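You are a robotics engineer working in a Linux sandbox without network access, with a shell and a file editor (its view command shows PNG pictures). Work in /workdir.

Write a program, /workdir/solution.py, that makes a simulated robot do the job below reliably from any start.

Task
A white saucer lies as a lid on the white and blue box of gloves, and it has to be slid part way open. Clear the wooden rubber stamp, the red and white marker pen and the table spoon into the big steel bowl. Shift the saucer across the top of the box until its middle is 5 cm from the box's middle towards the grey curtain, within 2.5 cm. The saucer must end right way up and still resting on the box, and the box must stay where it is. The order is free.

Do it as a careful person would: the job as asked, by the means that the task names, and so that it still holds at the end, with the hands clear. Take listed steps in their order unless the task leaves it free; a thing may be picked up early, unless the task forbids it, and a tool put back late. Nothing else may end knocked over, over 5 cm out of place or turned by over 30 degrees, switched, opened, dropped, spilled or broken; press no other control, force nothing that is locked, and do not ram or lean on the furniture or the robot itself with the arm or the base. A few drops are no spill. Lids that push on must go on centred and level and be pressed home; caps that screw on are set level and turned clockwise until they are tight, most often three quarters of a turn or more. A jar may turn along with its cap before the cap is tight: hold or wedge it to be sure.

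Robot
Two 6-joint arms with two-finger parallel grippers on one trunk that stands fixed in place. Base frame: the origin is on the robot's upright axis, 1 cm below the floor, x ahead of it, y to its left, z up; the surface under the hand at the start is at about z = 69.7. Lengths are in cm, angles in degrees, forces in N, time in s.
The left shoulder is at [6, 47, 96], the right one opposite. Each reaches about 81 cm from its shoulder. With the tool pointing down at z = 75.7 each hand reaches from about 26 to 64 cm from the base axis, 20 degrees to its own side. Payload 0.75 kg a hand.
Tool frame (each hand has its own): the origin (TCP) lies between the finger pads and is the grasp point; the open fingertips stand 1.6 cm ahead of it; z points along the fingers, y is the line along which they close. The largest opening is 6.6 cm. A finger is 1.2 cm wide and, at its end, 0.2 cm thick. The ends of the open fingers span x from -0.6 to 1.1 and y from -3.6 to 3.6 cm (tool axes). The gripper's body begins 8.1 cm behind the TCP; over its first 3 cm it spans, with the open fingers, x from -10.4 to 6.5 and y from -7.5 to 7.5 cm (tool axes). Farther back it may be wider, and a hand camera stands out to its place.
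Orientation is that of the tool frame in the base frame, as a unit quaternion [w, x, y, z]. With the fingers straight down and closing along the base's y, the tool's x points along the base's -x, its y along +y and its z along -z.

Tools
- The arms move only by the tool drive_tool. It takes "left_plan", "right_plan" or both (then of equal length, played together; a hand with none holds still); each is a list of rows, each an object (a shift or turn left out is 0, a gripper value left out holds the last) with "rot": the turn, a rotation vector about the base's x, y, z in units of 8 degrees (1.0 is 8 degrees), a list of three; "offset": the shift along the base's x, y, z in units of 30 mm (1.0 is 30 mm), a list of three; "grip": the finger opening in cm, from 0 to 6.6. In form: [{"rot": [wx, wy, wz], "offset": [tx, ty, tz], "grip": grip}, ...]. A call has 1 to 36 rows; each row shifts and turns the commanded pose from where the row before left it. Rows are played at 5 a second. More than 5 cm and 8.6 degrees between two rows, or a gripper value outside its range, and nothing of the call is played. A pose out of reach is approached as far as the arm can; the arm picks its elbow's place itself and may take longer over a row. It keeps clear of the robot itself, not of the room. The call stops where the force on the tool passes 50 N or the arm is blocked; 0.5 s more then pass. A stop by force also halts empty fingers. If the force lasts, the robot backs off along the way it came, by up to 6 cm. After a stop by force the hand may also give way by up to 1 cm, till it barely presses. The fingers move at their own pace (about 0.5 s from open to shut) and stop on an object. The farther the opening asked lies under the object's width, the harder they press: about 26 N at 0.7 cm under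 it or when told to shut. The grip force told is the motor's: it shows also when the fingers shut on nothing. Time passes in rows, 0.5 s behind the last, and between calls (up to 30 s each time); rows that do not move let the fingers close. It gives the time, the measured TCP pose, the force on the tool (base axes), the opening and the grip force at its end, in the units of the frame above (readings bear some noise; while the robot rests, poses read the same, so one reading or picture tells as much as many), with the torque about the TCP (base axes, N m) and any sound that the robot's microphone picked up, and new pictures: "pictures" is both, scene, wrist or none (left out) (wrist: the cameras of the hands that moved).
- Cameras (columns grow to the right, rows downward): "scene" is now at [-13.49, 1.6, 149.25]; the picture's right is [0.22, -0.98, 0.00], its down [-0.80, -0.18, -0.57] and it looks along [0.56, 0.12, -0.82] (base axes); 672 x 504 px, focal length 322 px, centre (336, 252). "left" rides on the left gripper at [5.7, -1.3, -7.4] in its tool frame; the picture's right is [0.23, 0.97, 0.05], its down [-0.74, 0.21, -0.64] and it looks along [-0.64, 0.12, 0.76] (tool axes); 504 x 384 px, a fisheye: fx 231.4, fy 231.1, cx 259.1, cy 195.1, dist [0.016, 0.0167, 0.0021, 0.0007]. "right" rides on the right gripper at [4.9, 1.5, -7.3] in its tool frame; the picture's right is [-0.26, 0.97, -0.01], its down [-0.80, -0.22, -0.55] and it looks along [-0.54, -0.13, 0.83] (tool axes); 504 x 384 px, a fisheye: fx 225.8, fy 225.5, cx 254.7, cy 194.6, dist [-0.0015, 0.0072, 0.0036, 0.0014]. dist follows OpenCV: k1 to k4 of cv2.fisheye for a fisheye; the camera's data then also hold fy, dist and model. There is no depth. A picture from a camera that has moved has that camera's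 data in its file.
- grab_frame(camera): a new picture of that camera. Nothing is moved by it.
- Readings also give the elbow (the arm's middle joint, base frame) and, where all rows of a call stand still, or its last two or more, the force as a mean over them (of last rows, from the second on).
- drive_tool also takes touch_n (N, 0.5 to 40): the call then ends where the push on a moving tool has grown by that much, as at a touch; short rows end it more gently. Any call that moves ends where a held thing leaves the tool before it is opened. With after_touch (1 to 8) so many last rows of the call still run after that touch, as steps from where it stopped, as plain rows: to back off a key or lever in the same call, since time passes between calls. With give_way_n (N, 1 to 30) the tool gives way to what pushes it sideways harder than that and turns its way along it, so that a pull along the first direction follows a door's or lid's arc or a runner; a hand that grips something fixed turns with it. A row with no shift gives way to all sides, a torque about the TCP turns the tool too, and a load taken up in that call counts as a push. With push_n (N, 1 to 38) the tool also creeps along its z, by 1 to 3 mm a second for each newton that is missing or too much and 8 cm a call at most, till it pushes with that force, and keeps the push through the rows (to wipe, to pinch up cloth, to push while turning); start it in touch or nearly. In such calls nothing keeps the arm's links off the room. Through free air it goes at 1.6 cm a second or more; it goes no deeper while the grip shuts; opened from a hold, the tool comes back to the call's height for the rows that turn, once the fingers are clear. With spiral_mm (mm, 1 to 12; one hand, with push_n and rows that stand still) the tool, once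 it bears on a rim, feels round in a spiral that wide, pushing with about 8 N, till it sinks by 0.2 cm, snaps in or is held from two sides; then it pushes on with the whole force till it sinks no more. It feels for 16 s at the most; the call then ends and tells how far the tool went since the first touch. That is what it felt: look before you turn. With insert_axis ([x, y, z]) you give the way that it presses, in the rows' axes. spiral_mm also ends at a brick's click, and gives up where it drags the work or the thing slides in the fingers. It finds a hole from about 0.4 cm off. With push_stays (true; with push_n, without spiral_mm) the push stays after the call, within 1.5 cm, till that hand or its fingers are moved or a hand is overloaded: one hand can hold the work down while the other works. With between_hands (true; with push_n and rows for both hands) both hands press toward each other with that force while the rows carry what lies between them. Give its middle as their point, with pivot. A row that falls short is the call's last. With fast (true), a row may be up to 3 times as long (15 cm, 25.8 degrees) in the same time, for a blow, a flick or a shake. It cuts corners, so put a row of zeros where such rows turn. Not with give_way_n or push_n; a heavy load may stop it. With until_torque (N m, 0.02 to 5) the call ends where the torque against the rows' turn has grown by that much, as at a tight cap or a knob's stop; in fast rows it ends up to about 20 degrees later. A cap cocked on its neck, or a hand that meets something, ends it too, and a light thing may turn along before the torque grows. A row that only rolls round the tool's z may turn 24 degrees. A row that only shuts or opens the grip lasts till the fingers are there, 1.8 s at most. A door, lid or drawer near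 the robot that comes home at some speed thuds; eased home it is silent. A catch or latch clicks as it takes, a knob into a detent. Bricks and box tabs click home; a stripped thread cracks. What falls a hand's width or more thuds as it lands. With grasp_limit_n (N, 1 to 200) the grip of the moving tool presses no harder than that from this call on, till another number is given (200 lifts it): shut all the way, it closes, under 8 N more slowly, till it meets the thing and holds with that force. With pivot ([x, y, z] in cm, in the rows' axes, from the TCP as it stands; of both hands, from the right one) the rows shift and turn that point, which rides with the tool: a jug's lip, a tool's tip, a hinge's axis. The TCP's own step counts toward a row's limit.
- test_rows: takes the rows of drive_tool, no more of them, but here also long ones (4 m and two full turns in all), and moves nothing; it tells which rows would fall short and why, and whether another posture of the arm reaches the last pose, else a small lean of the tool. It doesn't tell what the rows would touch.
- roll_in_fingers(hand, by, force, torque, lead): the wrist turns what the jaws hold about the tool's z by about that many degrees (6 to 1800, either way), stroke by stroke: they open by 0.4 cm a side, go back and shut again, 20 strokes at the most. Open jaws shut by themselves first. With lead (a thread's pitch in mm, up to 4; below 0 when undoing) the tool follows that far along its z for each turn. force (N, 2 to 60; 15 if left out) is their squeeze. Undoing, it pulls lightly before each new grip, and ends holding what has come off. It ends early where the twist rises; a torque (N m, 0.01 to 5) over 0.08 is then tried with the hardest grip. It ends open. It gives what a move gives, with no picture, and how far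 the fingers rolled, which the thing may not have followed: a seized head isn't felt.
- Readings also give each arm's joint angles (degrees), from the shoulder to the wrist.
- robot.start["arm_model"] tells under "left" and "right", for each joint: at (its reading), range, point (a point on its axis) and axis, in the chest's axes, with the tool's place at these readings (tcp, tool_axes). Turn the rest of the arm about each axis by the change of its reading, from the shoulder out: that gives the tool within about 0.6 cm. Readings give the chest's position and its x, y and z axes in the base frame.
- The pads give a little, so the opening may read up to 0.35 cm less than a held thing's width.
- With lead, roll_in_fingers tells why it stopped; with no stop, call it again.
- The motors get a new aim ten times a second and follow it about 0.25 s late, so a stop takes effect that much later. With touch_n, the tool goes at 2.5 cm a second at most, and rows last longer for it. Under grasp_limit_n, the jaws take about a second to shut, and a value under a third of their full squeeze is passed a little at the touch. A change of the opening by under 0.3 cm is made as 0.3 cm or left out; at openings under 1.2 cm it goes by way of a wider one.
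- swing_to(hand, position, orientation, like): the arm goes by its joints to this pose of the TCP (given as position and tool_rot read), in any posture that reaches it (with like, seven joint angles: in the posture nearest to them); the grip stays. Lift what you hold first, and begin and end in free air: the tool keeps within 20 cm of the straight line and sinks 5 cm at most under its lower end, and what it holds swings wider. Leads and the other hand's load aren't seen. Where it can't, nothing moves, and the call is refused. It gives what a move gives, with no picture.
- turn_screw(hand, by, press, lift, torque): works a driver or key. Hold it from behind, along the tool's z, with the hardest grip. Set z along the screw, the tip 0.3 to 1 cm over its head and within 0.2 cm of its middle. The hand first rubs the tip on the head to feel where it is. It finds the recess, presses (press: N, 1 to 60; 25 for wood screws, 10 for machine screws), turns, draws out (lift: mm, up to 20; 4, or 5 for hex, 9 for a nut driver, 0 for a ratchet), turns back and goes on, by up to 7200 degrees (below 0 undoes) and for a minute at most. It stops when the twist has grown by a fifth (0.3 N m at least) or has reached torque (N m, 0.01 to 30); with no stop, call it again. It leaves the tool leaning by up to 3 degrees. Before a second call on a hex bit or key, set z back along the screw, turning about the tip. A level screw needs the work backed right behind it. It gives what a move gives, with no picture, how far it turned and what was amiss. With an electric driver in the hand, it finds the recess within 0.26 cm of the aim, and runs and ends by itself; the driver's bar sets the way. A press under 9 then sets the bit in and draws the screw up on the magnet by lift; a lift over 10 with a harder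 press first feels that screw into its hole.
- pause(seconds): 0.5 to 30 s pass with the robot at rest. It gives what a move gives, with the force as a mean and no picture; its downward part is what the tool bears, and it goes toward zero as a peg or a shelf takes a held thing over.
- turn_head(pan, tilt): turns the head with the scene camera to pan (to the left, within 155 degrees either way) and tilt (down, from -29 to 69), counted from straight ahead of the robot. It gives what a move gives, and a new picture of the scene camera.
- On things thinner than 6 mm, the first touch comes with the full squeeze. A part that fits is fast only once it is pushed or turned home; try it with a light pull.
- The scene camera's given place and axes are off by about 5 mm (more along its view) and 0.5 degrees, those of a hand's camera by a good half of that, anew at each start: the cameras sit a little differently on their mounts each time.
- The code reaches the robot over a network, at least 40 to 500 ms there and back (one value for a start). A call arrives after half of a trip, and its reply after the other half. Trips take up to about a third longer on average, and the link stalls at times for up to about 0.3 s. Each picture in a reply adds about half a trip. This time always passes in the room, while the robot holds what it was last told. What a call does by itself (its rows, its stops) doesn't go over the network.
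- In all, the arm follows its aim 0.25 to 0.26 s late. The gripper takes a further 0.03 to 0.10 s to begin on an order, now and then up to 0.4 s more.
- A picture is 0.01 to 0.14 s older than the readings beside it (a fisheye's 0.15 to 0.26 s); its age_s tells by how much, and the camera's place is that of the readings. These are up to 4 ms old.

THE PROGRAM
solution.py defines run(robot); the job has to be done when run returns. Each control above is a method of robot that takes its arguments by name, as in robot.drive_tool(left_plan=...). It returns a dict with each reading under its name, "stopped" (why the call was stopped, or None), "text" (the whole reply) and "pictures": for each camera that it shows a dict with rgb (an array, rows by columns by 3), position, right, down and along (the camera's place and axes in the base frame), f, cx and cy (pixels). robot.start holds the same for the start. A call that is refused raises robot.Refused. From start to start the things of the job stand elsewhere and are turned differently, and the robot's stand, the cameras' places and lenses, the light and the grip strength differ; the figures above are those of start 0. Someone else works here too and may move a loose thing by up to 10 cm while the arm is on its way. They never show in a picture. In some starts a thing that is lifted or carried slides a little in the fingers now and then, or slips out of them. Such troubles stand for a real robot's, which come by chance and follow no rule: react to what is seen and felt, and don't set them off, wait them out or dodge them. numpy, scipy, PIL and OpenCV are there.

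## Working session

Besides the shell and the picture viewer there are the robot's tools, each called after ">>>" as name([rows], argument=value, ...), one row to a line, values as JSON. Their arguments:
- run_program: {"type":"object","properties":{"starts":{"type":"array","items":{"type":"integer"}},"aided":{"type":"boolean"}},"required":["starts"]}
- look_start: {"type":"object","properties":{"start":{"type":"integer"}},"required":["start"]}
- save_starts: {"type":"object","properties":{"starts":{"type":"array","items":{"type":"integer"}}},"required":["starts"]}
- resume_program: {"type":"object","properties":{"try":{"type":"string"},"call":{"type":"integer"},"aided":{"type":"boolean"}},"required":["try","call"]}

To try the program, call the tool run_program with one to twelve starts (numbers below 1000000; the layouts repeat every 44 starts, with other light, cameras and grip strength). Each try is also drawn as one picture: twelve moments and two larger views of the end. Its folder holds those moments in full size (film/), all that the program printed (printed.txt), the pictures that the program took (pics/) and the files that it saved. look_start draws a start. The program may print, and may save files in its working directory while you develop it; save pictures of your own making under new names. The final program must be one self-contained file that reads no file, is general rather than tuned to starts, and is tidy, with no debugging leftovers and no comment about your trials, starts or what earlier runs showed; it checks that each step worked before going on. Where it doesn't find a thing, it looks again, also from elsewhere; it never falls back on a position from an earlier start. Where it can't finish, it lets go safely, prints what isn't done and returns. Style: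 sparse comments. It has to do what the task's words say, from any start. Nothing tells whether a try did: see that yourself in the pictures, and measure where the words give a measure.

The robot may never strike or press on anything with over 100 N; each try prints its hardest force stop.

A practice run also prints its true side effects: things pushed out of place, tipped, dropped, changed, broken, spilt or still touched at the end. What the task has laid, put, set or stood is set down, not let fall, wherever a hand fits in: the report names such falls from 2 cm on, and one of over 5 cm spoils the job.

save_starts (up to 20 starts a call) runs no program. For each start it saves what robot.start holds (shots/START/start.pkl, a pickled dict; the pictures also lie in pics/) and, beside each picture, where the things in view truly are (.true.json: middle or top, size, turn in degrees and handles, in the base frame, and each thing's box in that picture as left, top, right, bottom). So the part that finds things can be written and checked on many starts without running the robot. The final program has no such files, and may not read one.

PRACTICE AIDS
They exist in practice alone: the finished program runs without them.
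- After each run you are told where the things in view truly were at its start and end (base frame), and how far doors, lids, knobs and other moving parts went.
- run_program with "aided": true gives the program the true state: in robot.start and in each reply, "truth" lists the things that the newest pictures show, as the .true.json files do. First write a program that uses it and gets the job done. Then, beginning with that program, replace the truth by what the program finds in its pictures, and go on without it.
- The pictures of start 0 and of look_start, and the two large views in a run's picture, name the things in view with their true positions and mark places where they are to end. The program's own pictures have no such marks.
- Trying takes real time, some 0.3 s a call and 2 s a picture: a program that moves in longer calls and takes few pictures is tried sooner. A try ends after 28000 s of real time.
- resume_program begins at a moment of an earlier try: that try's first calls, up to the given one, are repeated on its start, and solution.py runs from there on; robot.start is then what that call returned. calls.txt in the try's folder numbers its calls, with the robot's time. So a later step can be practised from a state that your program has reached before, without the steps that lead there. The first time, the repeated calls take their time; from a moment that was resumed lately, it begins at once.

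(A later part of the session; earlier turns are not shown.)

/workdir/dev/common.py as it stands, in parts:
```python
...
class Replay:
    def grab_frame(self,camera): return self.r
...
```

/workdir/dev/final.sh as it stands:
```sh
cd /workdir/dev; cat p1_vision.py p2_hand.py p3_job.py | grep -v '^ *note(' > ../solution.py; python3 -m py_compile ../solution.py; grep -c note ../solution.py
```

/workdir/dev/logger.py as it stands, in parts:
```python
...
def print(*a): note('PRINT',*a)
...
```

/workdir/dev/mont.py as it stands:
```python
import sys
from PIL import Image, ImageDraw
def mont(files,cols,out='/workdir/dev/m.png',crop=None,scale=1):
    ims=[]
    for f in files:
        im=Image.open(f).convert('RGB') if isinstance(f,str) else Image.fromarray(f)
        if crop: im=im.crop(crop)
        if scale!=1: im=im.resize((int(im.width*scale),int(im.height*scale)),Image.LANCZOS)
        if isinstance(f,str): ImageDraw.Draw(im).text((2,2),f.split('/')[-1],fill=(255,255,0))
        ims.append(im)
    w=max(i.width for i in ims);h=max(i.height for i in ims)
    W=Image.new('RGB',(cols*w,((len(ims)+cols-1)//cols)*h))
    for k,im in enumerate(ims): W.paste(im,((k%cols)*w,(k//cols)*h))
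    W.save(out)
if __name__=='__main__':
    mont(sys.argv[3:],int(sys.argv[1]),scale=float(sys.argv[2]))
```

>>> run_program(starts=[544,545,546,547,548,549,550,551,552,553,554,555])

```text
start 544: the program ran to its end; ended at 599 s after 298 calls; force stops 0; side effects: none; picture: runs/051_start544/film.png
truly, at the start (base frame, cm): rubber stamp middle [50.5, -8.2, 79.0], turned -3.0 degrees; mixing bowl top [48.4, 12.7, 68.9], turned 15.0 degrees; marker pen middle [58.5, -7.9, 75.6], turned 87.0 degrees; spoon middle [41.6, -6.9, 75.5], turned -94.0 degrees; saucer middle [50.6, -7.5, 75.6], turned -3.0 degrees; box of nitrile gloves middle [50.6, -7.5, 71.6], turned -3.0 degrees; steel mixing bowl middle [48.4, 12.7, 74.4], turned 15.0 degrees; mixed cracker bag middle [51.4, -30.2, 86.2], turned -112.0 degrees; mixed cracker bag middle [55.5, -30.5, 86.7], turned -173.0 degrees; mixed cracker bag middle [49.4, -36.4, 84.1], turned -79.0 degrees; mixed cracker bag middle [55.1, -35.8, 86.4], turned -97.0 degrees; mixed cracker bag middle [50.7, -30.8, 80.9], turned -125.0 degrees; mixed cracker bag middle [58.1, -26.4, 84.2], turned -170.0 degrees; mixed cracker bag middle [52.3, -33.1, 81.7], turned -81.0 degrees; mixed cracker bag middle [55.0, -39.0, 87.1], turned 149.0 degrees; mixed cracker bag middle [55.7, -35.4, 84.4], turned 150.0 degrees
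truly, at the end (base frame, cm): rubber stamp middle [50.7, 11.0, 72.6], turned 113.0 degrees; mixing bowl top [48.5, 11.8, 68.9], turned 14.0 degrees; marker pen middle [47.7, 12.4, 70.8], turned -70.0 degrees; spoon middle [50.4, 13.1, 73.1], turned -146.0 degrees; saucer middle [55.5, -7.1, 75.6], turned -2.0 degrees; box of nitrile gloves middle [50.8, -7.3, 71.6], turned -3.0 degrees; mixed cracker bag middle [49.4, -36.4, 84.1], turned -79.0 degrees; mixed cracker bag middle [55.0, -39.0, 87.1], turned 149.0 degrees; mixed cracker bag middle [51.4, -30.2, 86.2], turned -112.0 degrees; mixed cracker bag middle [55.1, -35.8, 86.4], turned -97.0 degrees; mixed cracker bag middle [53.4, -42.3, 82.9], turned -43.0 degrees; mixed cracker bag middle [55.5, -30.5, 86.7], turned -173.0 degrees; mixed cracker bag middle [52.3, -33.1, 81.7], turned -81.0 degrees; mixed cracker bag middle [50.7, -30.8, 80.9], turned -125.0 degrees; mixed cracker bag middle [59.5, -43.6, 85.4], turned 59.0 degrees; mixed cracker bag middle [59.5, -38.1, 86.0], turned 1.0 degrees
truly, parts that move: sealer arm turns from -22 (shut) to 0 (open) degrees: -22 at the start, -22 to -22 on the way, -22 at the end; sealer timer dial turns from -120 (shut) to 120 (open) degrees: -85.7 at the start, -85.7 to -85.7 on the way, -85.7 at the end
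Done.

start 545: the program ran to its end; ended at 504 s after 270 calls; force stops 0; side effects: none; picture: runs/051_start545/film.png
truly, at the start (base frame, cm): rubber stamp middle [32.2, -11.8, 80.1], turned 0.0 degrees; mixing bowl top [50.0, 10.0, 69.7], turned -102.0 degrees; marker pen middle [40.5, -11.1, 76.6], turned 90.0 degrees; spoon middle [23.4, -9.8, 76.4], turned -86.0 degrees; saucer middle [32.2, -11.0, 76.6], turned 0.0 degrees; box of nitrile gloves middle [32.2, -11.0, 72.5], turned 0.0 degrees; mixed cracker bag middle [47.4, -27.4, 87.6], turned -110.0 degrees; mixed cracker bag middle [51.7, -27.6, 88.2], turned -171.0 degrees; mixed cracker bag middle [51.3, -33.2, 87.7], turned -93.0 degrees; mixed cracker bag middle [45.6, -34.0, 85.4], turned -77.0 degrees; mixed cracker bag middle [51.3, -36.4, 88.6], turned 153.0 degrees; mixed cracker bag middle [46.7, -28.1, 82.1], turned -123.0 degrees; mixed cracker bag middle [54.2, -23.2, 85.6], turned -167.0 degrees; mixed cracker bag middle [48.4, -30.5, 82.9], turned -79.0 degrees; mixed cracker bag middle [58.3, -30.5, 90.7], turned 6.0 degrees; mixed cracker bag middle [57.6, -27.1, 86.0], turned 17.0 degrees
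truly, at the end (base frame, cm): rubber stamp middle [53.2, 9.2, 73.5], turned 43.0 degrees; mixing bowl top [50.8, 9.9, 69.7], turned -103.0 degrees; marker pen middle [49.3, 8.9, 71.7], turned 88.0 degrees; spoon middle [49.9, 10.2, 73.9], turned -45.0 degrees; saucer middle [37.0, -11.2, 76.6], turned -1.0 degrees; box of nitrile gloves middle [32.2, -11.1, 72.5], turned 0.0 degrees; mixed cracker bag middle [45.6, -34.0, 85.4], turned -77.0 degrees; mixed cracker bag middle [51.3, -36.4, 88.6], turned 153.0 degrees; mixed cracker bag middle [51.3, -33.2, 87.7], turned -93.0 degrees; mixed cracker bag middle [47.4, -27.4, 87.6], turned -110.0 degrees; mixed cracker bag middle [50.0, -39.9, 84.2], turned -41.0 degrees; mixed cracker bag middle [51.7, -27.6, 88.2], turned -171.0 degrees; mixed cracker bag middle [48.4, -30.5, 82.9], turned -79.0 degrees; mixed cracker bag middle [56.3, -41.1, 86.9], turned 60.0 degrees; mixed cracker bag middle [56.1, -35.3, 87.5], turned 2.0 degrees; mixed cracker bag middle [46.7, -28.1, 82.1], turned -123.0 degrees
truly, parts that move: sealer arm turns from -22 (shut) to 0 (open) degrees: -22 at the start, -22 to -22 on the way, -22 at the end; sealer timer dial turns from -120 (shut) to 120 (open) degrees: -85.7 at the start, -85.7 to -85.7 on the way, -85.7 at the end
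spoon: the fingers missed it
Done.

start 546: the program ran to its end; ended at 432 s after 228 calls; force stops 0; side effects: none; picture: runs/051_start546/film.png
truly, at the start (base frame, cm): rubber stamp middle [39.4, 0.3, 76.3], turned 4.0 degrees; mixing bowl top [44.7, 22.8, 66.4], turned 22.0 degrees; marker pen middle [47.2, 1.6, 72.9], turned 95.0 degrees; spoon middle [30.9, -0.1, 72.9], turned -82.0 degrees; saucer middle [39.4, 0.9, 72.9], turned 5.0 degrees; box of nitrile gloves middle [39.4, 0.9, 69.1], turned 5.0 degrees; mixed cracker bag middle [52.6, -16.6, 83.3], turned -105.0 degrees; steel mixing bowl middle [44.7, 22.8, 71.8], turned 22.0 degrees; mixed cracker bag middle [56.6, -16.4, 83.9], turned -166.0 degrees; mixed cracker bag middle [51.4, -22.9, 81.3], turned -72.0 degrees; mixed cracker bag middle [56.7, -21.7, 83.4], turned -88.0 degrees; mixed cracker bag middle [52.0, -17.3, 78.1], turned -118.0 degrees; mixed cracker bag middle [57.0, -24.7, 84.2], turned 158.0 degrees; mixed cracker bag middle [53.8, -19.3, 78.9], turned -74.0 degrees; mixed cracker bag middle [58.6, -12.0, 81.4], turned -162.0 degrees; mixed cracker bag middle [62.2, -15.4, 81.8], turned 22.0 degrees
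truly, at the end (base frame, cm): rubber stamp middle [45.6, 22.0, 70.0], turned 34.0 degrees; mixing bowl top [44.7, 22.8, 66.4], turned 22.0 degrees; marker pen middle [44.0, 24.8, 68.4], turned 54.0 degrees; spoon middle [42.9, 23.2, 70.6], turned 13.0 degrees; saucer middle [44.0, 0.8, 72.9], turned 2.0 degrees; box of nitrile gloves middle [39.4, 0.9, 69.1], turned 5.0 degrees; mixed cracker bag middle [51.4, -22.9, 81.3], turned -72.0 degrees
truly, parts that move: sealer arm turns from -22 (shut) to 0 (open) degrees: -22 at the start, -22 to -22 on the way, -22 at the end; sealer timer dial turns from -120 (shut) to 120 (open) degrees: -85.7 at the start, -85.7 to -85.7 on the way, -85.7 at the end
marker: it is not in the fingers
Done.

start 547: the program ran to its end; ended at 684 s after 315 calls; force stops 0; side effects: none; picture: runs/051_start547/film.png
truly, at the start (base frame, cm): rubber stamp middle [47.4, -6.8, 77.7], turned -4.0 degrees; mixing bowl top [42.3, 16.8, 67.7], turned -7.0 degrees; marker pen middle [55.3, -6.7, 74.3], turned 86.0 degrees; spoon middle [38.9, -6.4, 74.2], turned -96.0 degrees; saucer middle [47.4, -6.1, 74.3], turned -4.0 degrees; box of nitrile gloves middle [47.4, -6.1, 70.4], turned -4.0 degrees; mixed cracker bag middle [43.8, -23.6, 84.9], turned -114.0 degrees; mixed cracker bag middle [47.8, -24.0, 85.4], turned -175.0 degrees; steel mixing bowl middle [42.3, 16.8, 73.2], turned -7.0 degrees; mixed cracker bag middle [50.6, -20.0, 82.9], turned -171.0 degrees; mixed cracker bag middle [41.6, -29.7, 82.8], turned -81.0 degrees; mixed cracker bag middle [47.1, -29.4, 84.9], turned -96.0 degrees; mixed cracker bag middle [43.1, -24.2, 79.6], turned -127.0 degrees; mixed cracker bag middle [47.0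, -32.4, 85.9], turned 150.0 degrees; mixed cracker bag middle [44.6, -26.5, 80.4], turned -82.0 degrees; mixed cracker bag middle [53.6, -24.0, 83.3], turned 13.0 degrees
truly, at the end (base frame, cm): rubber stamp middle [43.7, 15.1, 71.3], turned 132.0 degrees; mixing bowl top [41.9, 16.1, 67.7], turned -4.0 degrees; marker pen middle [40.1, 17.7, 69.8], turned -102.0 degrees; spoon middle [41.0, 16.8, 71.9], turned -90.0 degrees; saucer middle [52.5, -7.0, 74.3], turned -2.0 degrees; box of nitrile gloves middle [47.7, -6.1, 70.4], turned -4.0 degrees; mixed cracker bag middle [47.0, -32.4, 85.9], turned 150.0 degrees; mixed cracker bag middle [41.6, -29.7, 82.8], turned -81.0 degrees; mixed cracker bag middle [47.1, -29.4, 84.9], turned -96.0 degrees; mixed cracker bag middle [45.5, -35.7, 81.7], turned -44.0 degrees; mixed cracker bag middle [51.5, -37.2, 84.2], turned 56.0 degrees; mixed cracker bag middle [43.8, -23.6, 84.9], turned -114.0 degrees; mixed cracker bag middle [51.6, -31.6, 84.7], turned -1.0 degrees; mixed cracker bag middle [47.8, -24.0, 85.4], turned -175.0 degrees; mixed cracker bag middle [44.6, -26.5, 80.4], turned -82.0 degrees; mixed cracker bag middle [55.1, -31.8, 85.7], turned 139.0 degrees
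truly, parts that move: sealer timer dial turns from -120 (shut) to 120 (open) degrees: -85.7 at the start, -85.7 to -85.7 on the way, -85.7 at the end; sealer arm turns from -22 (shut) to 0 (open) degrees: -22 at the start, -22 to -22 on the way, -22 at the end
marker: it is no longer there
Done.

start 548: the program ran to its end; ended at 420 s after 208 calls; force stops 0; side effects: mixing bowl was pushed out of place; picture: runs/051_start548/film.png
truly, at the start (base frame, cm): rubber stamp middle [38.5, -5.6, 76.5], turned 5.0 degrees; mixing bowl top [45.9, 22.2, 66.6], turned 14.0 degrees; marker pen middle [46.3, -4.1, 73.2], turned 95.0 degrees; spoon middle [30.7, -4.0, 73.0], turned 85.0 degrees; saucer middle [38.4, -4.8, 73.2], turned 5.0 degrees; box of nitrile gloves middle [38.4, -4.8, 69.3], turned 5.0 degrees; mixed cracker bag middle [52.7, -18.4, 83.7], turned -104.0 degrees; mixed cracker bag middle [56.7, -18.2, 84.2], turned -166.0 degrees; mixed cracker bag middle [51.5, -24.8, 81.6], turned -72.0 degrees; steel mixing bowl middle [45.9, 22.2, 72.0], turned 14.0 degrees; mixed cracker bag middle [56.9, -23.5, 83.8], turned -88.0 degrees; mixed cracker bag middle [52.1, -19.1, 78.4], turned -118.0 degrees; mixed cracker bag middle [57.2, -26.6, 84.5], turned 159.0 degrees; mixed cracker bag middle [53.9, -21.2, 79.2], turned -73.0 degrees; mixed cracker bag middle [58.8, -13.8, 81.7], turned -162.0 degrees; mixed cracker bag middle [63.3, -20.4, 86.6], turned 11.0 degrees
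truly, at the end (base frame, cm): rubber stamp middle [67.7, 22.4, 70.2], turned 104.0 degrees; mixing bowl top [66.4, 23.8, 66.6], turned -23.0 degrees; marker pen middle [66.7, 23.9, 69.0], turned -154.0 degrees; spoon middle [63.3, 22.8, 71.1], turned 51.0 degrees; saucer middle [44.1, -5.0, 73.2], turned 2.0 degrees; box of nitrile gloves middle [39.3, -5.2, 69.3], turned 3.0 degrees; mixed cracker bag middle [51.5, -24.8, 81.6], turned -72.0 degrees; mixed cracker bag middle [57.2, -26.6, 84.5], turned 159.0 degrees
truly, parts that move: sealer arm turns from -22 (shut) to 0 (open) degrees: -22 at the start, -22 to -22 on the way, -22 at the end; sealer timer dial turns from -120 (shut) to 120 (open) degrees: -85.7 at the start, -85.7 to -85.7 on the way, -85.7 at the end
Done.

start 549: the program ran to its end; ended at 464 s after 236 calls; force stops 0; side effects: none; picture: runs/051_start549/film.png
truly, at the start (base frame, cm): rubber stamp middle [40.8, -11.5, 77.0], turned -45.0 degrees; mixing bowl top [64.5, 9.5, 67.1], turned -163.0 degrees; marker pen middle [46.8, -16.6, 73.6], turned 45.0 degrees; spoon middle [35.4, -5.3, 73.5], turned -137.0 degrees; saucer middle [41.3, -11.0, 73.6], turned -45.0 degrees; box of nitrile gloves middle [41.3, -11.0, 69.8], turned -45.0 degrees; mixed cracker bag middle [42.0, -34.7, 84.1], turned -155.0 degrees; mixed cracker bag middle [44.8, -37.5, 84.6], turned 144.0 degrees; mixed cracker bag middle [40.7, -41.1, 84.0], turned -137.0 degrees; mixed cracker bag middle [38.7, -43.3, 85.0], turned 109.0 degrees; mixed cracker bag middle [36.5, -37.8, 82.0], turned -122.0 degrees; mixed cracker bag middle [47.4, -44.1, 86.8], turned -41.0 degrees; mixed cracker bag middle [40.7, -37.3, 79.6],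 turned -124.0 degrees; mixed cracker bag middle [41.1, -34.6, 78.8], turned -168.0 degrees; mixed cracker bag middle [49.4, -36.4, 82.1], turned 147.0 degrees; mixed cracker bag middle [42.6, -45.7, 83.9], turned -42.0 degrees
truly, at the end (base frame, cm): rubber stamp middle [64.3, 10.7, 68.5], turned -90.0 degrees; mixing bowl top [63.5, 10.4, 67.1], turned -162.0 degrees; marker pen middle [61.2, 12.6, 69.7], turned 63.0 degrees; spoon middle [65.6, 12.2, 71.3], turned -115.0 degrees; saucer middle [44.1, -14.4, 73.6], turned -47.0 degrees; box of nitrile gloves middle [40.8, -10.6, 69.8], turned -46.0 degrees; mixed cracker bag middle [38.7, -43.3, 85.0], turned 109.0 degrees; mixed cracker bag middle [40.7, -41.1, 84.0], turned -137.0 degrees; mixed cracker bag middle [38.9, -49.7, 83.3], turned 14.0 degrees; mixed cracker bag middle [47.4, -44.1, 86.8], turned -41.0 degrees; mixed cracker bag middle [42.6, -45.7, 83.9], turned -42.0 degrees; mixed cracker bag middle [36.5, -37.8, 82.0], turned -122.0 degrees; mixed cracker bag middle [35.4, -44.7, 80.8], turned -85.0 degrees; mixed cracker bag middle [42.0, -34.7, 84.1], turned -155.0 degrees; mixed cracker bag middle [45.2, -47.9, 85.0], turned 105.0 degrees; mixed cracker bag middle [41.6, -41.3, 82.2], turned 107.0 degrees
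truly, parts that move: sealer timer dial turns from -120 (shut) to 120 (open) degrees: -85.7 at the start, -85.7 to -85.7 on the way, -85.7 at the end
marker: no hand has room to take it
saucer: loose things on the box are in its way
Done.

start 550: the program ran to its end; ended at 429 s after 204 calls; force stops 0; side effects: none; picture: runs/051_start550/film.png
truly, at the start (base frame, cm): rubber stamp middle [51.1, -78.8, 88.7], turned -51.0 degrees; marker pen middle [57.4, -85.2, 84.8], turned 39.0 degrees; spoon middle [46.8, -70.5, 84.7], turned 45.0 degrees; saucer middle [51.8, -78.3, 84.8], turned -51.0 degrees; box of nitrile gloves middle [51.8, -78.3, 80.4], turned -51.0 degrees; mixed cracker bag middle [37.0, -100.1, 94.4], turned -128.0 degrees; mixed cracker bag middle [43.7, -97.1, 96.8], turned -160.0 degrees; mixed cracker bag middle [42.7, -97.0, 90.8], turned -174.0 degrees; mixed cracker bag middle [41.6, -104.4, 96.9], turned -145.0 degrees; mixed cracker bag middle [38.9, -106.6, 97.8], turned 103.0 degrees
truly, at the end (base frame, cm): rubber stamp middle [73.9, -61.9, 81.5], turned -129.0 degrees; spoon middle [77.1, -63.5, 82.2], turned 127.0 degrees; saucer middle [54.9, -83.1, 84.8], turned -54.0 degrees; box of nitrile gloves middle [52.4, -78.9, 80.4], turned -51.0 degrees; mixed cracker bag middle [37.0, -100.1, 94.4], turned -128.0 degrees; mixed cracker bag middle [43.7, -97.1, 96.8], turned -160.0 degrees; mixed cracker bag middle [38.9, -106.6, 97.8], turned 103.0 degrees; mixed cracker bag middle [41.6, -104.4, 96.9], turned -145.0 degrees; mixed cracker bag middle [41.9, -100.1, 91.7], turned -129.0 degrees; mixed cracker bag middle [42.7, -97.0, 90.8], turned -174.0 degrees; mixed cracker bag middle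 [36.7, -102.0, 87.5], turned -134.0 degrees; mixed cracker bag middle [46.5, -100.7, 97.3], turned 137.0 degrees; mixed cracker bag middle [39.8, -99.0, 82.1], turned -148.0 degrees
truly, parts that move: sealer timer dial turns from -120 (shut) to 120 (open) degrees: -85.7 at the start, -85.7 to -85.7 on the way, -85.7 at the end; sealer arm turns from -22 (shut) to 0 (open) degrees: -22 at the start, -22 to -22 on the way, -22 at the end
Done.

start 551: the program ran to its end; ended at 410 s after 245 calls; force stops 0; side effects: none; picture: runs/051_start551/film.png
truly, at the start (base frame, cm): rubber stamp middle [41.9, -5.8, 86.3], turned -6.0 degrees; mixing bowl top [49.6, 15.7, 75.1], turned -5.0 degrees; marker pen middle [50.8, -5.9, 82.5], turned 84.0 degrees; spoon middle [33.1, -4.9, 82.5], turned -85.0 degrees; saucer middle [42.0, -4.9, 82.5], turned -6.0 degrees; box of nitrile gloves middle [42.0, -4.9, 78.2], turned -6.0 degrees; mixed cracker bag middle [49.5, -30.7, 94.3], turned -116.0 degrees; steel mixing bowl middle [49.6, 15.7, 81.2], turned -5.0 degrees; mixed cracker bag middle [53.9, -31.2, 94.9], turned -178.0 degrees; mixed cracker bag middle [48.6, -31.3, 88.4], turned -129.0 degrees; mixed cracker bag middle [46.9, -37.4, 92.0], turned -83.0 degrees; mixed cracker bag middle [57.1, -26.9, 92.1], turned -173.0 degrees; mixed cracker bag middle [50.2, -34.0, 89.3], turned -85.0 degrees; mixed cracker bag middle [53.1, -37.2, 94.4], turned -100.0 degrees; mixed cracker bag middle [54.8, -27.5, 85.8], turned -148.0 degrees; mixed cracker bag middle [52.8, -40.6, 95.3], turned 147.0 degrees
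truly, at the end (base frame, cm): rubber stamp middle [52.1, 13.9, 79.2], turned 24.0 degrees; mixing bowl top [50.0, 15.6, 75.1], turned -4.0 degrees; marker pen middle [48.5, 16.8, 77.3], turned 15.0 degrees; spoon middle [49.2, 16.9, 79.9], turned -97.0 degrees; saucer middle [46.8, -5.1, 82.5], turned -4.0 degrees; box of nitrile gloves middle [42.0, -4.9, 78.2], turned -6.0 degrees; mixed cracker bag middle [46.9, -37.4, 92.0], turned -83.0 degrees; mixed cracker bag middle [52.8, -40.6, 95.3], turned 147.0 degrees; mixed cracker bag middle [49.5, -30.7, 94.3], turned -116.0 degrees; mixed cracker bag middle [53.1, -37.2, 94.4], turned -100.0 degrees; mixed cracker bag middle [50.9, -44.2, 90.6], turned -46.0 degrees; mixed cracker bag middle [50.2, -34.0, 89.3], turned -85.0 degrees; mixed cracker bag middle [53.9, -36.8, 92.3], turned 146.0 degrees; mixed cracker bag middle [53.9, -31.2, 94.9], turned -178.0 degrees; mixed cracker bag middle [48.6, -31.3, 88.4], turned -129.0 degrees; mixed cracker bag middle [47.9, -38.9, 85.2], turned -89.0 degrees
truly, parts that move: sealer timer dial turns from -120 (shut) to 120 (open) degrees: -85.7 at the start, -85.7 to -85.7 on the way, -85.7 at the end; sealer arm turns from -22 (shut) to 0 (open) degrees: -22 at the start, -22 to -22 on the way, -22 at the end
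Done.

start 552: the program ran to its end; ended at 482 s after 224 calls; force stops 0; side effects: none; picture: runs/051_start552/film.png
truly, at the start (base frame, cm): rubber stamp middle [35.2, -5.9, 75.9], turned 3.0 degrees; mixing bowl top [34.5, 17.4, 66.0], turned 20.0 degrees; marker pen middle [42.9, -4.8, 72.5], turned 93.0 degrees; spoon middle [26.1, -6.3, 72.4], turned 88.0 degrees; saucer middle [35.1, -5.2, 72.5], turned 3.0 degrees; box of nitrile gloves middle [35.1, -5.2, 68.7], turned 3.0 degrees; steel mixing bowl middle [34.5, 17.4, 71.4], turned 20.0 degrees; mixed cracker bag middle [51.2, -26.2, 83.0], turned -106.0 degrees; mixed cracker bag middle [55.1, -26.1, 83.5], turned -169.0 degrees; mixed cracker bag middle [49.8, -32.5, 80.9], turned -74.0 degrees; mixed cracker bag middle [50.6, -26.9, 77.7], turned -120.0 degrees; mixed cracker bag middle [57.4, -21.9, 81.0], turned -164.0 degrees; sealer timer dial middle [47.7, 34.2, 67.8], turned to -85.7 degrees (shut -120.0, open 120.0); mixed cracker bag middle [55.3, -31.5, 83.1], turned -92.0 degrees; sealer arm middle [61.2, 34.8, 77.9], turned to -22.0 degrees (shut -22.0, open 0.0); mixed cracker bag middle [52.3, -29.0, 78.5], turned -76.0 degrees
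truly, at the end (base frame, cm): rubber stamp middle [36.6, 16.8, 69.6], turned 149.0 degrees; mixing bowl top [34.5, 17.4, 66.0], turned 20.0 degrees; marker pen middle [32.2, 16.6, 68.3], turned -97.0 degrees; spoon middle [34.8, 16.7, 70.0], turned 119.0 degrees; saucer middle [40.4, -5.4, 72.5], turned 3.0 degrees; box of nitrile gloves middle [35.2, -5.4, 68.7], turned 3.0 degrees; mixed cracker bag middle [49.8, -32.5, 80.9], turned -74.0 degrees; mixed cracker bag middle [55.4, -34.5, 83.9], turned 155.0 degrees; mixed cracker bag middle [51.2, -26.2, 83.0], turned -106.0 degrees; mixed cracker bag middle [55.3, -31.5, 83.1], turned -92.0 degrees; mixed cracker bag middle [54.3, -37.9, 79.8], turned -38.0 degrees; mixed cracker bag middle [55.1, -26.1, 83.5], turned -169.0 degrees; mixed cracker bag middle [55.9, -31.0, 81.2], turned 155.0 degrees; mixed cracker bag middle [52.3, -29.0, 78.5], turned -76.0 degrees
truly, parts that move: sealer timer dial turns from -120 (shut) to 120 (open) degrees: -85.7 at the start, -85.7 to -85.7 on the way, -85.7 at the end; sealer arm turns from -22 (shut) to 0 (open) degrees: -22 at the start, -22 to -22 on the way, -22 at the end
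Done.

start 553: the program ran to its end; ended at 376 s after 202 calls; force stops 0; side effects: none; picture: runs/051_start553/film.png
truly, at the start (base frame, cm): rubber stamp middle [38.9, -6.2, 81.4], turned 4.0 degrees; mixing bowl top [51.1, 18.5, 70.9], turned -13.0 degrees; marker pen middle [47.1, -4.7, 77.8], turned 94.0 degrees; spoon middle [30.6, -5.9, 77.7], turned -82.0 degrees; saucer middle [38.8, -5.3, 77.8], turned 4.0 degrees; box of nitrile gloves middle [38.8, -5.3, 73.7], turned 4.0 degrees; steel mixing bowl middle [51.1, 18.5, 76.6], turned -13.0 degrees; mixed cracker bag middle [59.6, -23.6, 88.8], turned -105.0 degrees; mixed cracker bag middle [58.3, -30.2, 86.6], turned -72.0 degrees; mixed cracker bag middle [63.7, -23.4, 89.3], turned -168.0 degrees; mixed cracker bag middle [58.9, -24.3, 83.3], turned -119.0 degrees; mixed cracker bag middle [64.0, -29.0, 89.0], turned -90.0 degrees; mixed cracker bag middle [60.8, -26.5, 84.1], turned -74.0 degrees; mixed cracker bag middle [66.0, -18.9, 86.8], turned -162.0 degrees; mixed cracker bag middle [64.2, -32.2, 89.7], turned 157.0 degrees; mixed cracker bag middle [63.9, -19.8, 80.9], turned -138.0 degrees
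truly, at the end (base frame, cm): rubber stamp middle [53.6, 18.8, 74.7], turned 60.0 degrees; mixing bowl top [51.1, 18.5, 70.9], turned -13.0 degrees; marker pen middle [50.6, 17.8, 72.8], turned -115.0 degrees; spoon middle [49.8, 19.4, 75.4], turned -62.0 degrees; saucer middle [43.1, -5.3, 77.8], turned 0.0 degrees; box of nitrile gloves middle [38.9, -5.3, 73.7], turned 4.0 degrees; mixed cracker bag middle [58.3, -30.2, 86.6], turned -72.0 degrees; mixed cracker bag middle [64.2, -32.2, 89.7], turned 157.0 degrees
truly, parts that move: sealer arm turns from -22 (shut) to 0 (open) degrees: -22 at the start, -22 to -22 on the way, -22 at the end; sealer timer dial turns from -120 (shut) to 120 (open) degrees: -85.7 at the start, -85.7 to -85.7 on the way, -85.7 at the end
Done.

start 554: the program ran to its end; ended at 593 s after 323 calls; force stops 0; side effects: none; picture: runs/051_start554/film.png
truly, at the start (base frame, cm): rubber stamp middle [47.8, -6.8, 85.9], turned -6.0 degrees; mixing bowl top [47.9, 15.9, 74.7], turned -23.0 degrees; marker pen middle [56.6, -7.2, 82.1], turned 84.0 degrees; spoon middle [38.7, -4.6, 82.0], turned -96.0 degrees; saucer middle [47.8, -6.3, 82.1], turned -6.0 degrees; box of nitrile gloves middle [47.8, -6.3, 77.7], turned -6.0 degrees; mixed cracker bag middle [49.6, -30.2, 93.9], turned -115.0 degrees; mixed cracker bag middle [48.8, -30.9, 88.0], turned -129.0 degrees; mixed cracker bag middle [54.1, -30.8, 94.4], turned -177.0 degrees; mixed cracker bag middle [47.0, -37.0, 91.5], turned -83.0 degrees; mixed cracker bag middle [50.4, -33.6, 88.8], turned -85.0 degrees; mixed cracker bag middle [57.3, -26.5, 91.7], turned -173.0 degrees; mixed cracker bag middle [53.3, -36.7, 94.0], turned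 -101.0 degrees; mixed cracker bag middle [54.0, -36.3, 91.9], turned 146.0 degrees; mixed cracker bag middle [55.0, -27.1, 85.4], turned -148.0 degrees; mixed cracker bag middle [52.9, -40.2, 94.9], turned 147.0 degrees
truly, at the end (base frame, cm): rubber stamp middle [50.2, 14.9, 78.8], turned 30.0 degrees; mixing bowl top [47.8, 15.9, 74.7], turned -23.0 degrees; marker pen middle [46.3, 15.7, 76.9], turned 56.0 degrees; spoon middle [47.3, 17.3, 79.5], turned -73.0 degrees; saucer middle [52.3, -6.5, 82.1], turned -1.0 degrees; box of nitrile gloves middle [47.9, -6.3, 77.7], turned -6.0 degrees; mixed cracker bag middle [47.0, -37.0, 91.5], turned -83.0 degrees; mixed cracker bag middle [52.9, -40.2, 94.9], turned 147.0 degrees; mixed cracker bag middle [49.6, -30.2, 93.9], turned -115.0 degrees; mixed cracker bag middle [53.3, -36.7, 94.0], turned -101.0 degrees; mixed cracker bag middle [51.1, -43.8, 90.2], turned -46.0 degrees; mixed cracker bag middle [50.4, -33.6, 88.8], turned -85.0 degrees; mixed cracker bag middle [54.0, -36.3, 91.9], turned 146.0 degrees; mixed cracker bag middle [54.1, -30.8, 94.4], turned -177.0 degrees; mixed cracker bag middle [48.8, -30.9, 88.0], turned -129.0 degrees; mixed cracker bag middle [48.1, -38.5, 84.8], turned -89.0 degrees
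truly, parts that move: sealer timer dial turns from -120 (shut) to 120 (open) degrees: -85.7 at the start, -85.7 to -85.7 on the way, -85.7 at the end; sealer arm turns from -22 (shut) to 0 (open) degrees: -22 at the start, -22 to -22 on the way, -22 at the end
stamp: it is not in the fingers
marker: it is not in the fingers
Done.

start 555: the program ran to its end; ended at 652 s after 310 calls; force stops 0; side effects: none; picture: runs/051_start555/film.png
truly, at the start (base frame, cm): rubber stamp middle [46.4, -9.1, 80.3], turned -5.0 degrees; mixing bowl top [46.1, 17.7, 69.9], turned -12.0 degrees; marker pen middle [54.6, -9.1, 76.7], turned 85.0 degrees; spoon middle [37.6, -7.4, 76.7], turned -109.0 degrees; saucer middle [46.5, -8.3, 76.7], turned -5.0 degrees; box of nitrile gloves middle [46.5, -8.3, 72.7], turned -5.0 degrees; mixed cracker bag middle [46.5, -25.2, 87.7], turned -115.0 degrees; mixed cracker bag middle [50.5, -25.6, 88.2], turned -177.0 degrees; mixed cracker bag middle [44.1, -31.4, 85.5], turned -82.0 degrees; mixed cracker bag middle [49.8, -31.2, 87.7], turned -98.0 degrees; mixed cracker bag middle [49.5, -34.3, 88.6], turned 148.0 degrees; mixed cracker bag middle [45.7, -25.8, 82.2], turned -128.0 degrees; mixed cracker bag middle [47.2, -28.2, 83.0], turned -84.0 degrees; mixed cracker bag middle [50.6, -30.8, 85.8], turned 147.0 degrees; mixed cracker bag middle [53.5, -21.6, 85.6], turned -172.0 degrees; mixed cracker bag middle [56.5, -25.7, 86.0], turned 13.0 degrees
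truly, at the end (base frame, cm): rubber stamp middle [48.6, 17.4, 73.7], turned -73.0 degrees; mixing bowl top [46.1, 17.8, 69.9], turned -13.0 degrees; marker pen middle [43.4, 17.5, 72.2], turned 65.0 degrees; spoon middle [47.9, 19.8, 74.3], turned -121.0 degrees; saucer middle [51.3, -9.2, 76.7], turned -6.0 degrees; box of nitrile gloves middle [46.5, -8.3, 72.7], turned -5.0 degrees; mixed cracker bag middle [49.5, -34.3, 88.6], turned 148.0 degrees; mixed cracker bag middle [44.1, -31.4, 85.5], turned -82.0 degrees; mixed cracker bag middle [49.8, -31.2, 87.7], turned -98.0 degrees; mixed cracker bag middle [48.0, -37.7, 84.3], turned -45.0 degrees; mixed cracker bag middle [46.5, -25.2, 87.7], turned -115.0 degrees; mixed cracker bag middle [54.0, -39.4, 86.9], turned 55.0 degrees; mixed cracker bag middle [54.4, -33.6, 87.5], turned -3.0 degrees; mixed cracker bag middle [50.5, -25.6, 88.2], turned -177.0 degrees; mixed cracker bag middle [47.2, -28.2, 83.0], turned -84.0 degrees; mixed cracker bag middle [45.7, -25.8, 82.2], turned -128.0 degrees
truly, parts that move: sealer arm turns from -22 (shut) to 0 (open) degrees: -22 at the start, -22 to -22 on the way, -22 at the end; sealer timer dial turns from -120 (shut) to 120 (open) degrees: -85.7 at the start, -85.7 to -85.7 on the way, -85.7 at the end
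marker: it is no longer there
spoon: it is not in the fingers
Done.
```

View /workdir/runs/051_start548/film.png

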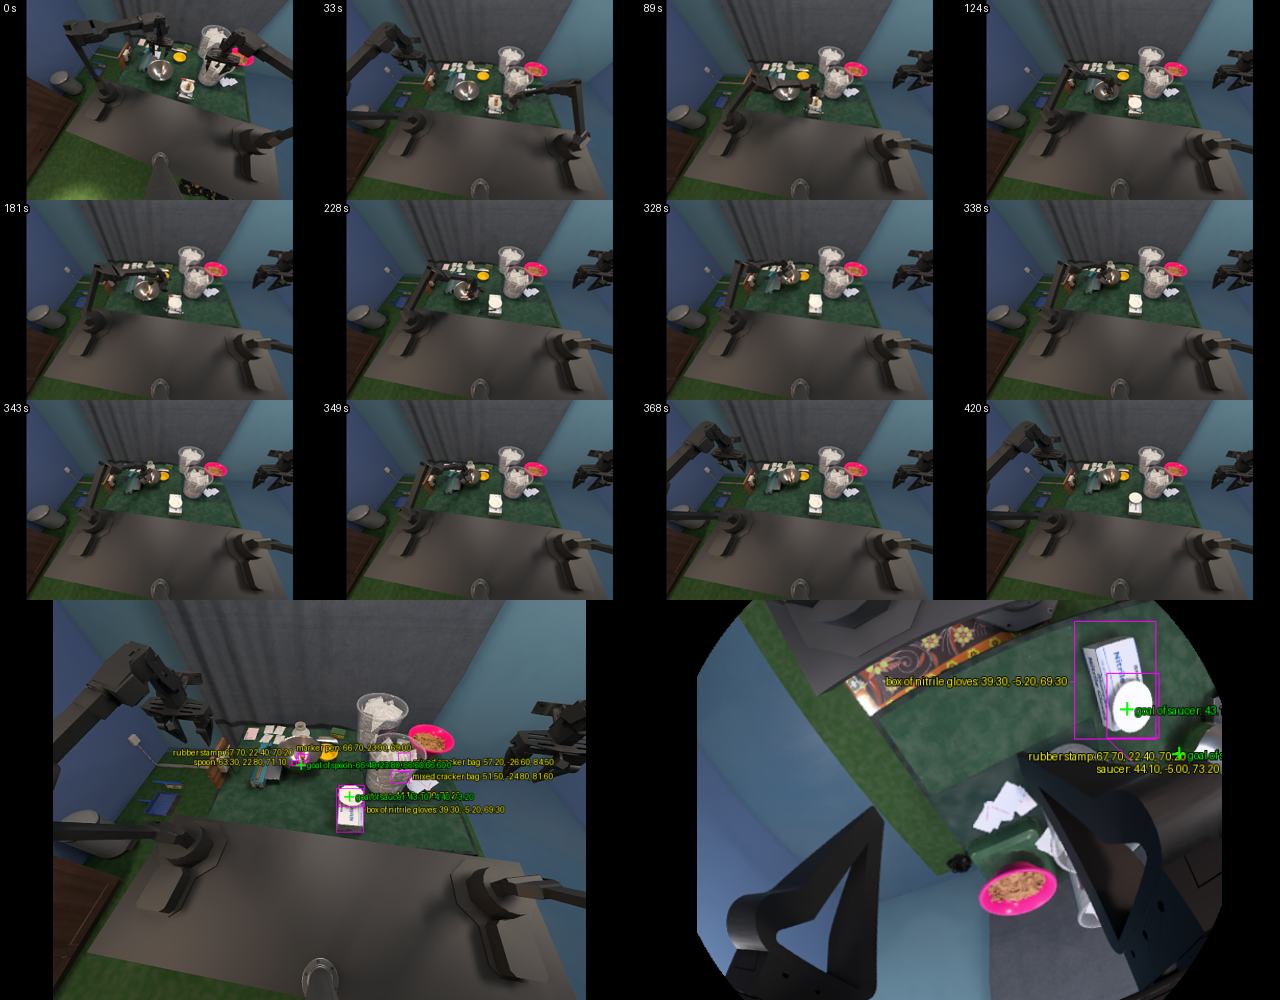

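```bash
cd /workdir && ls runs/051_start548/pics | grep -v json | tr '\n' ' ' | sed 's/.png//g'; echo; cut -c1-110 runs/051_start548/calls.txt | head -5; cat dev/pic.py; cat dev/tl.py | head -40
```

```text
000_left 000_right 000_scene 004_scene 005_scene 006_scene 007_scene 030_right 033_scene 037_left 039_left 052_left 055_left 058_scene 060_scene 062_scene 064_scene 066_scene 068_scene 070_scene 072_scene 074_scene 084_scene 087_left 089_left 108_left 111_left 113_scene 115_scene 117_scene 119_scene 121_scene 123_scene 131_scene 134_left 136_left 153_left 154_scene 156_left 158_left 162_left 165_scene 167_scene 169_scene 171_scene 173_scene 175_scene 177_scene 179_scene 181_scene 183_scene 185_scene 187_scene 189_scene 191_scene 193_scene 200_scene 203_right 231_scene 
1 4.1 s drive_tool
2 8.4 s drive_tool
3 9.8 s turn_head
4 10.2 s grab_frame
5 12.7 s turn_head
# pic.py run cols scale call...
import sys,glob,pickle
from mont import mont
run,cols,sc,*ns=sys.argv[1:];L=pickle.load(open(glob.glob('/workdir/runs/'+run)[0]+'/log.pkl','rb'));n=0;ims=[]
for name,k,r in L:
    if name=='note':continue
    if name!='start':n+=1
    if str(n) in ns: ims+=[p['rgb'] for p in r['pictures'].values()]
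mont(ims,int(cols),scale=float(sc))
import pickle,sys,numpy as np
NM={'box of nitrile gloves':'box','marker pen':'marker','spoon':'spoon','rubber stamp':'stamp','saucer':'saucer','steel mixing bowl':'bowl'}
def timeline(path,lo=0,hi=10**9,moves=False,skip=('update','search','moved')):
    L=pickle.load(open(path+'/log.pkl','rb'));n=0;last={}
    for name,k,r in L:
        if name=='note':
            if lo<=n<=hi and r[0] not in skip: print(n,' '.join(r)[:200])
            continue
        if name!='start': n+=1
        if moves and name=='drive_tool' and lo<=n<=hi:
            s='left' if 'left_plan' in k else 'right';rows=k[s+'_plan']
            d=3*np.sum([x.get('offset',[0,0,0]) for x in rows],0)
            print(n,'  mv',s[0],len(rows),np.round(d,1),'->',r[s+'_position'],'F',r[s+'_contact_force'],'o',r[s+'_opening'],'T' if r['stopped'] else '')
        for t in r.get('truth',[]):
            if t['name'] in NM and 'centre' in t:
                v=np.r_[t['centre'],t['yaw']/10,t['tilt']/10];nm=NM[t['name']]
                if nm not in last or np.abs(v-last[nm]).max()>0.35:
                    if lo<=n<=hi: print(n,'      TRUE',nm,t['centre'],'yaw',t['yaw'],'tilt',t['tilt'],t['foot_top_z'])
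                    last[nm]=v
if __name__=='__main__':
    a=sys.argv
    import glob
    timeline(glob.glob('/workdir/runs/'+a[1])[0],int(a[2]) if len(a)>2 else 0,int(a[3]) if len(a)>3 else 10**9,len(a)>4,('update','search') if len(a)>4 else ('update','search','moved'))
```

```bash
cd /workdir && sed -n 120,164p runs/051_start548/calls.txt | tr '\n' ';' | sed 's/drive_tool/d/g;s/grab_frame/G/g'; python3 - <<'E'
from PIL import Image,ImageDraw
d='/workdir/runs/051_start548/pics/'
W=Image.new('RGB',(400*4,300*2))
for i,n in enumerate(['123_scene','131_scene','154_scene','165_scene','111_left','134_left','153_left','156_left']):
    im=Image.open(d+n+'.png')
    im=im.crop((190,120,430,300)).resize((400,300),Image.LANCZOS) if 'scene' in n else im.resize((400,300))
    ImageDraw.Draw(im).text((4,4),n,fill='yellow');W.paste(im,(400*(i%4),300*(i//4)))
W.save('/workdir/dev/v548.png')
E
```

```text
120 287.7 s d;121 288.7 s d;122 289.6 s d;123 290.5 s d;124 291.5 s d;125 292.4 s d;126 293.4 s d;127 294.3 s d;128 295.3 s d;129 296.2 s d;130 297.6 s d;131 299.8 s d;132 310.7 s d;133 311.0 s G;134 311.6 s G;135 318.1 s d;136 318.4 s G;137 325.0 s d;138 325.2 s G;139 328.2 s d;140 329.4 s d;141 329.6 s G;142 331.1 s d;143 332.2 s d;144 332.4 s G;145 333.6 s d;146 333.9 s G;147 334.9 s d;148 335.2 s G;149 336.3 s d;150 336.6 s G;151 337.7 s d;152 338.0 s G;153 339.1 s d;154 339.4 s G;155 340.5 s d;156 340.8 s G;157 341.9 s d;158 342.1 s G;159 343.2 s d;160 343.4 s G;161 344.5 s d;162 344.8 s G;163 345.9 s d;164 346.1 s G;
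```

View /workdir/dev/v548.png

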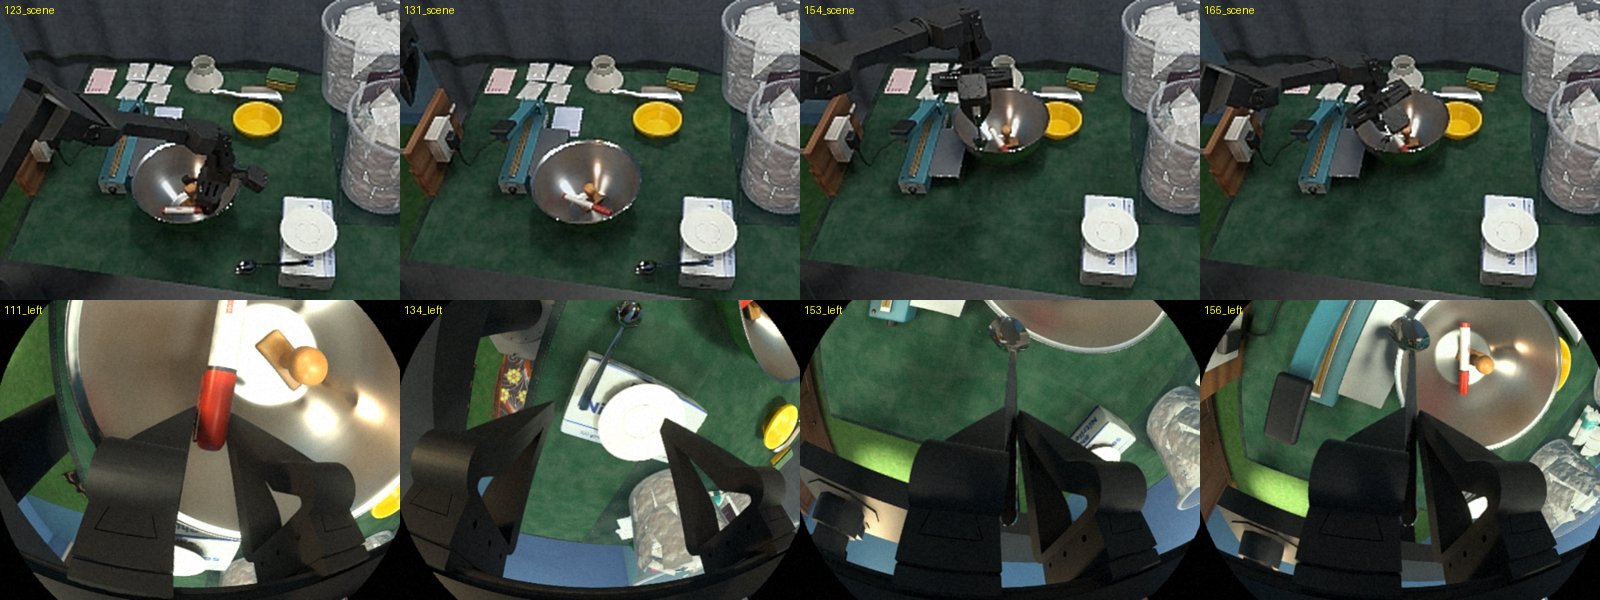

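```bash
cd /workdir && cat > solution.py <<'E'
import numpy as np
def run(robot):
    r=robot.start
    for k in r:
        if k.startswith('left'): print(k,r[k])
    for cam in ('scene','left'):
        g=robot.grab_frame(camera=cam)
        for t in g['truth']:
            if t['name'] in('steel mixing bowl','spoon','box of nitrile gloves'): print(cam,t['name'],t.get('centre'),t.get('yaw'),t.get('tilt'))
E
```

```text
(no output)
```

>>> resume_program(try="051_start548", call=131, aided=true)

```text
start 548: the program ran to its end; ended at 301 s after 2 calls; force stops 0; side effects: spoon is still touched; picture: runs/052_start548/film.png
truly, at the start (base frame, cm): rubber stamp middle [38.5, -5.6, 76.5], turned 5.0 degrees; mixing bowl top [45.9, 22.2, 66.6], turned 14.0 degrees; marker pen middle [46.3, -4.1, 73.2], turned 95.0 degrees; spoon middle [30.7, -4.0, 73.0], turned 85.0 degrees; saucer middle [38.4, -4.8, 73.2], turned 5.0 degrees; box of nitrile gloves middle [38.4, -4.8, 69.3], turned 5.0 degrees; mixed cracker bag middle [52.7, -18.4, 83.7], turned -104.0 degrees; mixed cracker bag middle [56.7, -18.2, 84.2], turned -166.0 degrees; mixed cracker bag middle [51.5, -24.8, 81.6], turned -72.0 degrees; steel mixing bowl middle [45.9, 22.2, 72.0], turned 14.0 degrees; mixed cracker bag middle [56.9, -23.5, 83.8], turned -88.0 degrees; mixed cracker bag middle [52.1, -19.1, 78.4], turned -118.0 degrees; mixed cracker bag middle [57.2, -26.6, 84.5], turned 159.0 degrees; mixed cracker bag middle [53.9, -21.2, 79.2], turned -73.0 degrees; mixed cracker bag middle [58.8, -13.8, 81.7], turned -162.0 degrees; mixed cracker bag middle [63.3, -20.4, 86.6], turned 11.0 degrees
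truly, at the end (base frame, cm): rubber stamp middle [46.9, 22.8, 70.2], turned 144.0 degrees; mixing bowl top [45.5, 22.8, 66.6], turned 14.0 degrees; marker pen middle [44.9, 23.5, 69.0], turned -106.0 degrees; spoon middle [30.2, 2.5, 75.7], turned 91.0 degrees; saucer middle [39.0, -5.3, 73.2], turned 4.0 degrees; box of nitrile gloves middle [39.2, -5.4, 69.3], turned 4.0 degrees; steel mixing bowl middle [45.5, 22.8, 72.0], turned 14.0 degrees; mixed cracker bag middle [52.1, -19.1, 78.4], turned -118.0 degrees; mixed cracker bag middle [52.7, -18.4, 83.7], turned -104.0 degrees; mixed cracker bag middle [54.1, -16.9, 70.8], turned -131.0 degrees; mixed cracker bag middle [56.8, -14.7, 76.1], turned -137.0 degrees; mixed cracker bag middle [58.8, -13.8, 81.7], turned -162.0 degrees; mixed cracker bag middle [53.9, -21.2, 79.2], turned -73.0 degrees; mixed cracker bag middle [52.1, -22.2, 70.8], turned -92.0 degrees; mixed cracker bag middle [56.7, -18.2, 84.2], turned -166.0 degrees; mixed cracker bag middle [51.5, -24.8, 81.6], turned -72.0 degrees
truly, parts that move: sealer arm turns from -22 (shut) to 0 (open) degrees: -22 at the start, -22 to -22 on the way, -22 at the end; sealer timer dial turns from -120 (shut) to 120 (open) degrees: -85.7 at the start, -85.7 to -85.7 on the way, -85.7 at the end
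left_position [30.41, 0.41, 78.88]
left_tool_rot [-0.004, 0.681, 0.732, -0.001]
left_contact_force [0.3, 1.3, -9.6]
left_torque [-0.32, -0.1, 0.03]
left_opening 0.8
left_finger_force 33.0
left_joint angles [62.3, 46.7, 0.0, 69.8, 0.3, 64.0, -23.8]
left_elbow [18.1, 24.08, 112.21]
left joints allow a turn about the tool's z of [150.0, -190.0]
scene spoon [30.2, 2.5, 75.7] 91.0 33
scene box of nitrile gloves [39.2, -5.4, 69.3] 4.0 0
scene steel mixing bowl [45.5, 22.8, 72.0] 14.0 0
left spoon [30.2, 2.5, 75.7] 91.0 33
left box of nitrile gloves [39.2, -5.4, 69.3] 4.0 0
left steel mixing bowl [45.5, 22.8, 72.0] 14.0 0
```

```bash
cd /workdir && sh dev/final.sh; grep -n "PROPPED\|def propped" -A1 dev/p1_vision.py | head -40; cat runs/051_start548/pics/134_left.json | tr -d ' \n' | cut -c1-500; python3 - <<'E'
from PIL import Image,ImageDraw
d='/workdir/runs/051_start548/pics/'
W=Image.new('RGB',(320*5,260))
for i,n in enumerate(['007_scene','033_scene','084_scene','131_scene','136_left']):
    im=Image.open(d+n+'.png')
    im=im.crop((316,225,412,303)).resize((320,260),Image.LANCZOS) if 'scene' in n else im.resize((320,260))
    ImageDraw.Draw(im).text((4,4),n,fill='yellow');W.paste(im,(320*i,0))
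W.save('/workdir/dev/v548b.png')
E
```

```text
0
17:PROPPED, PROPPED_H = {'spoon, handle up': -35, 'spoon, handle down': 33}, 5.0  # leaning on the box: pitch, middle
18-
--
90:def propped(rows, pitch):
91-    """The spoon's rows with one end on the table and the other raised."""
--
93:    return np.c_[x, rows[:, 1], z + PROPPED_H, rows[:, 3:]]
94-
--
172:    **{form: propped(spoon_model(), pitch) for form, pitch in PROPPED.items()},
173-}
{"position":[26.95,3.16,93.98],"right":[0.8899,0.4534,0.0506],"down":[0.3405,-0.7339,0.5878],"along":[0.3036,-0.5058,-0.8074],"f":236.4,"cx":255.1,"cy":188.0,"fy":236.2,"dist":[-0.0163,0.0162,0.0011,0.0009],"model":"fisheye","age_s":0.169}
```

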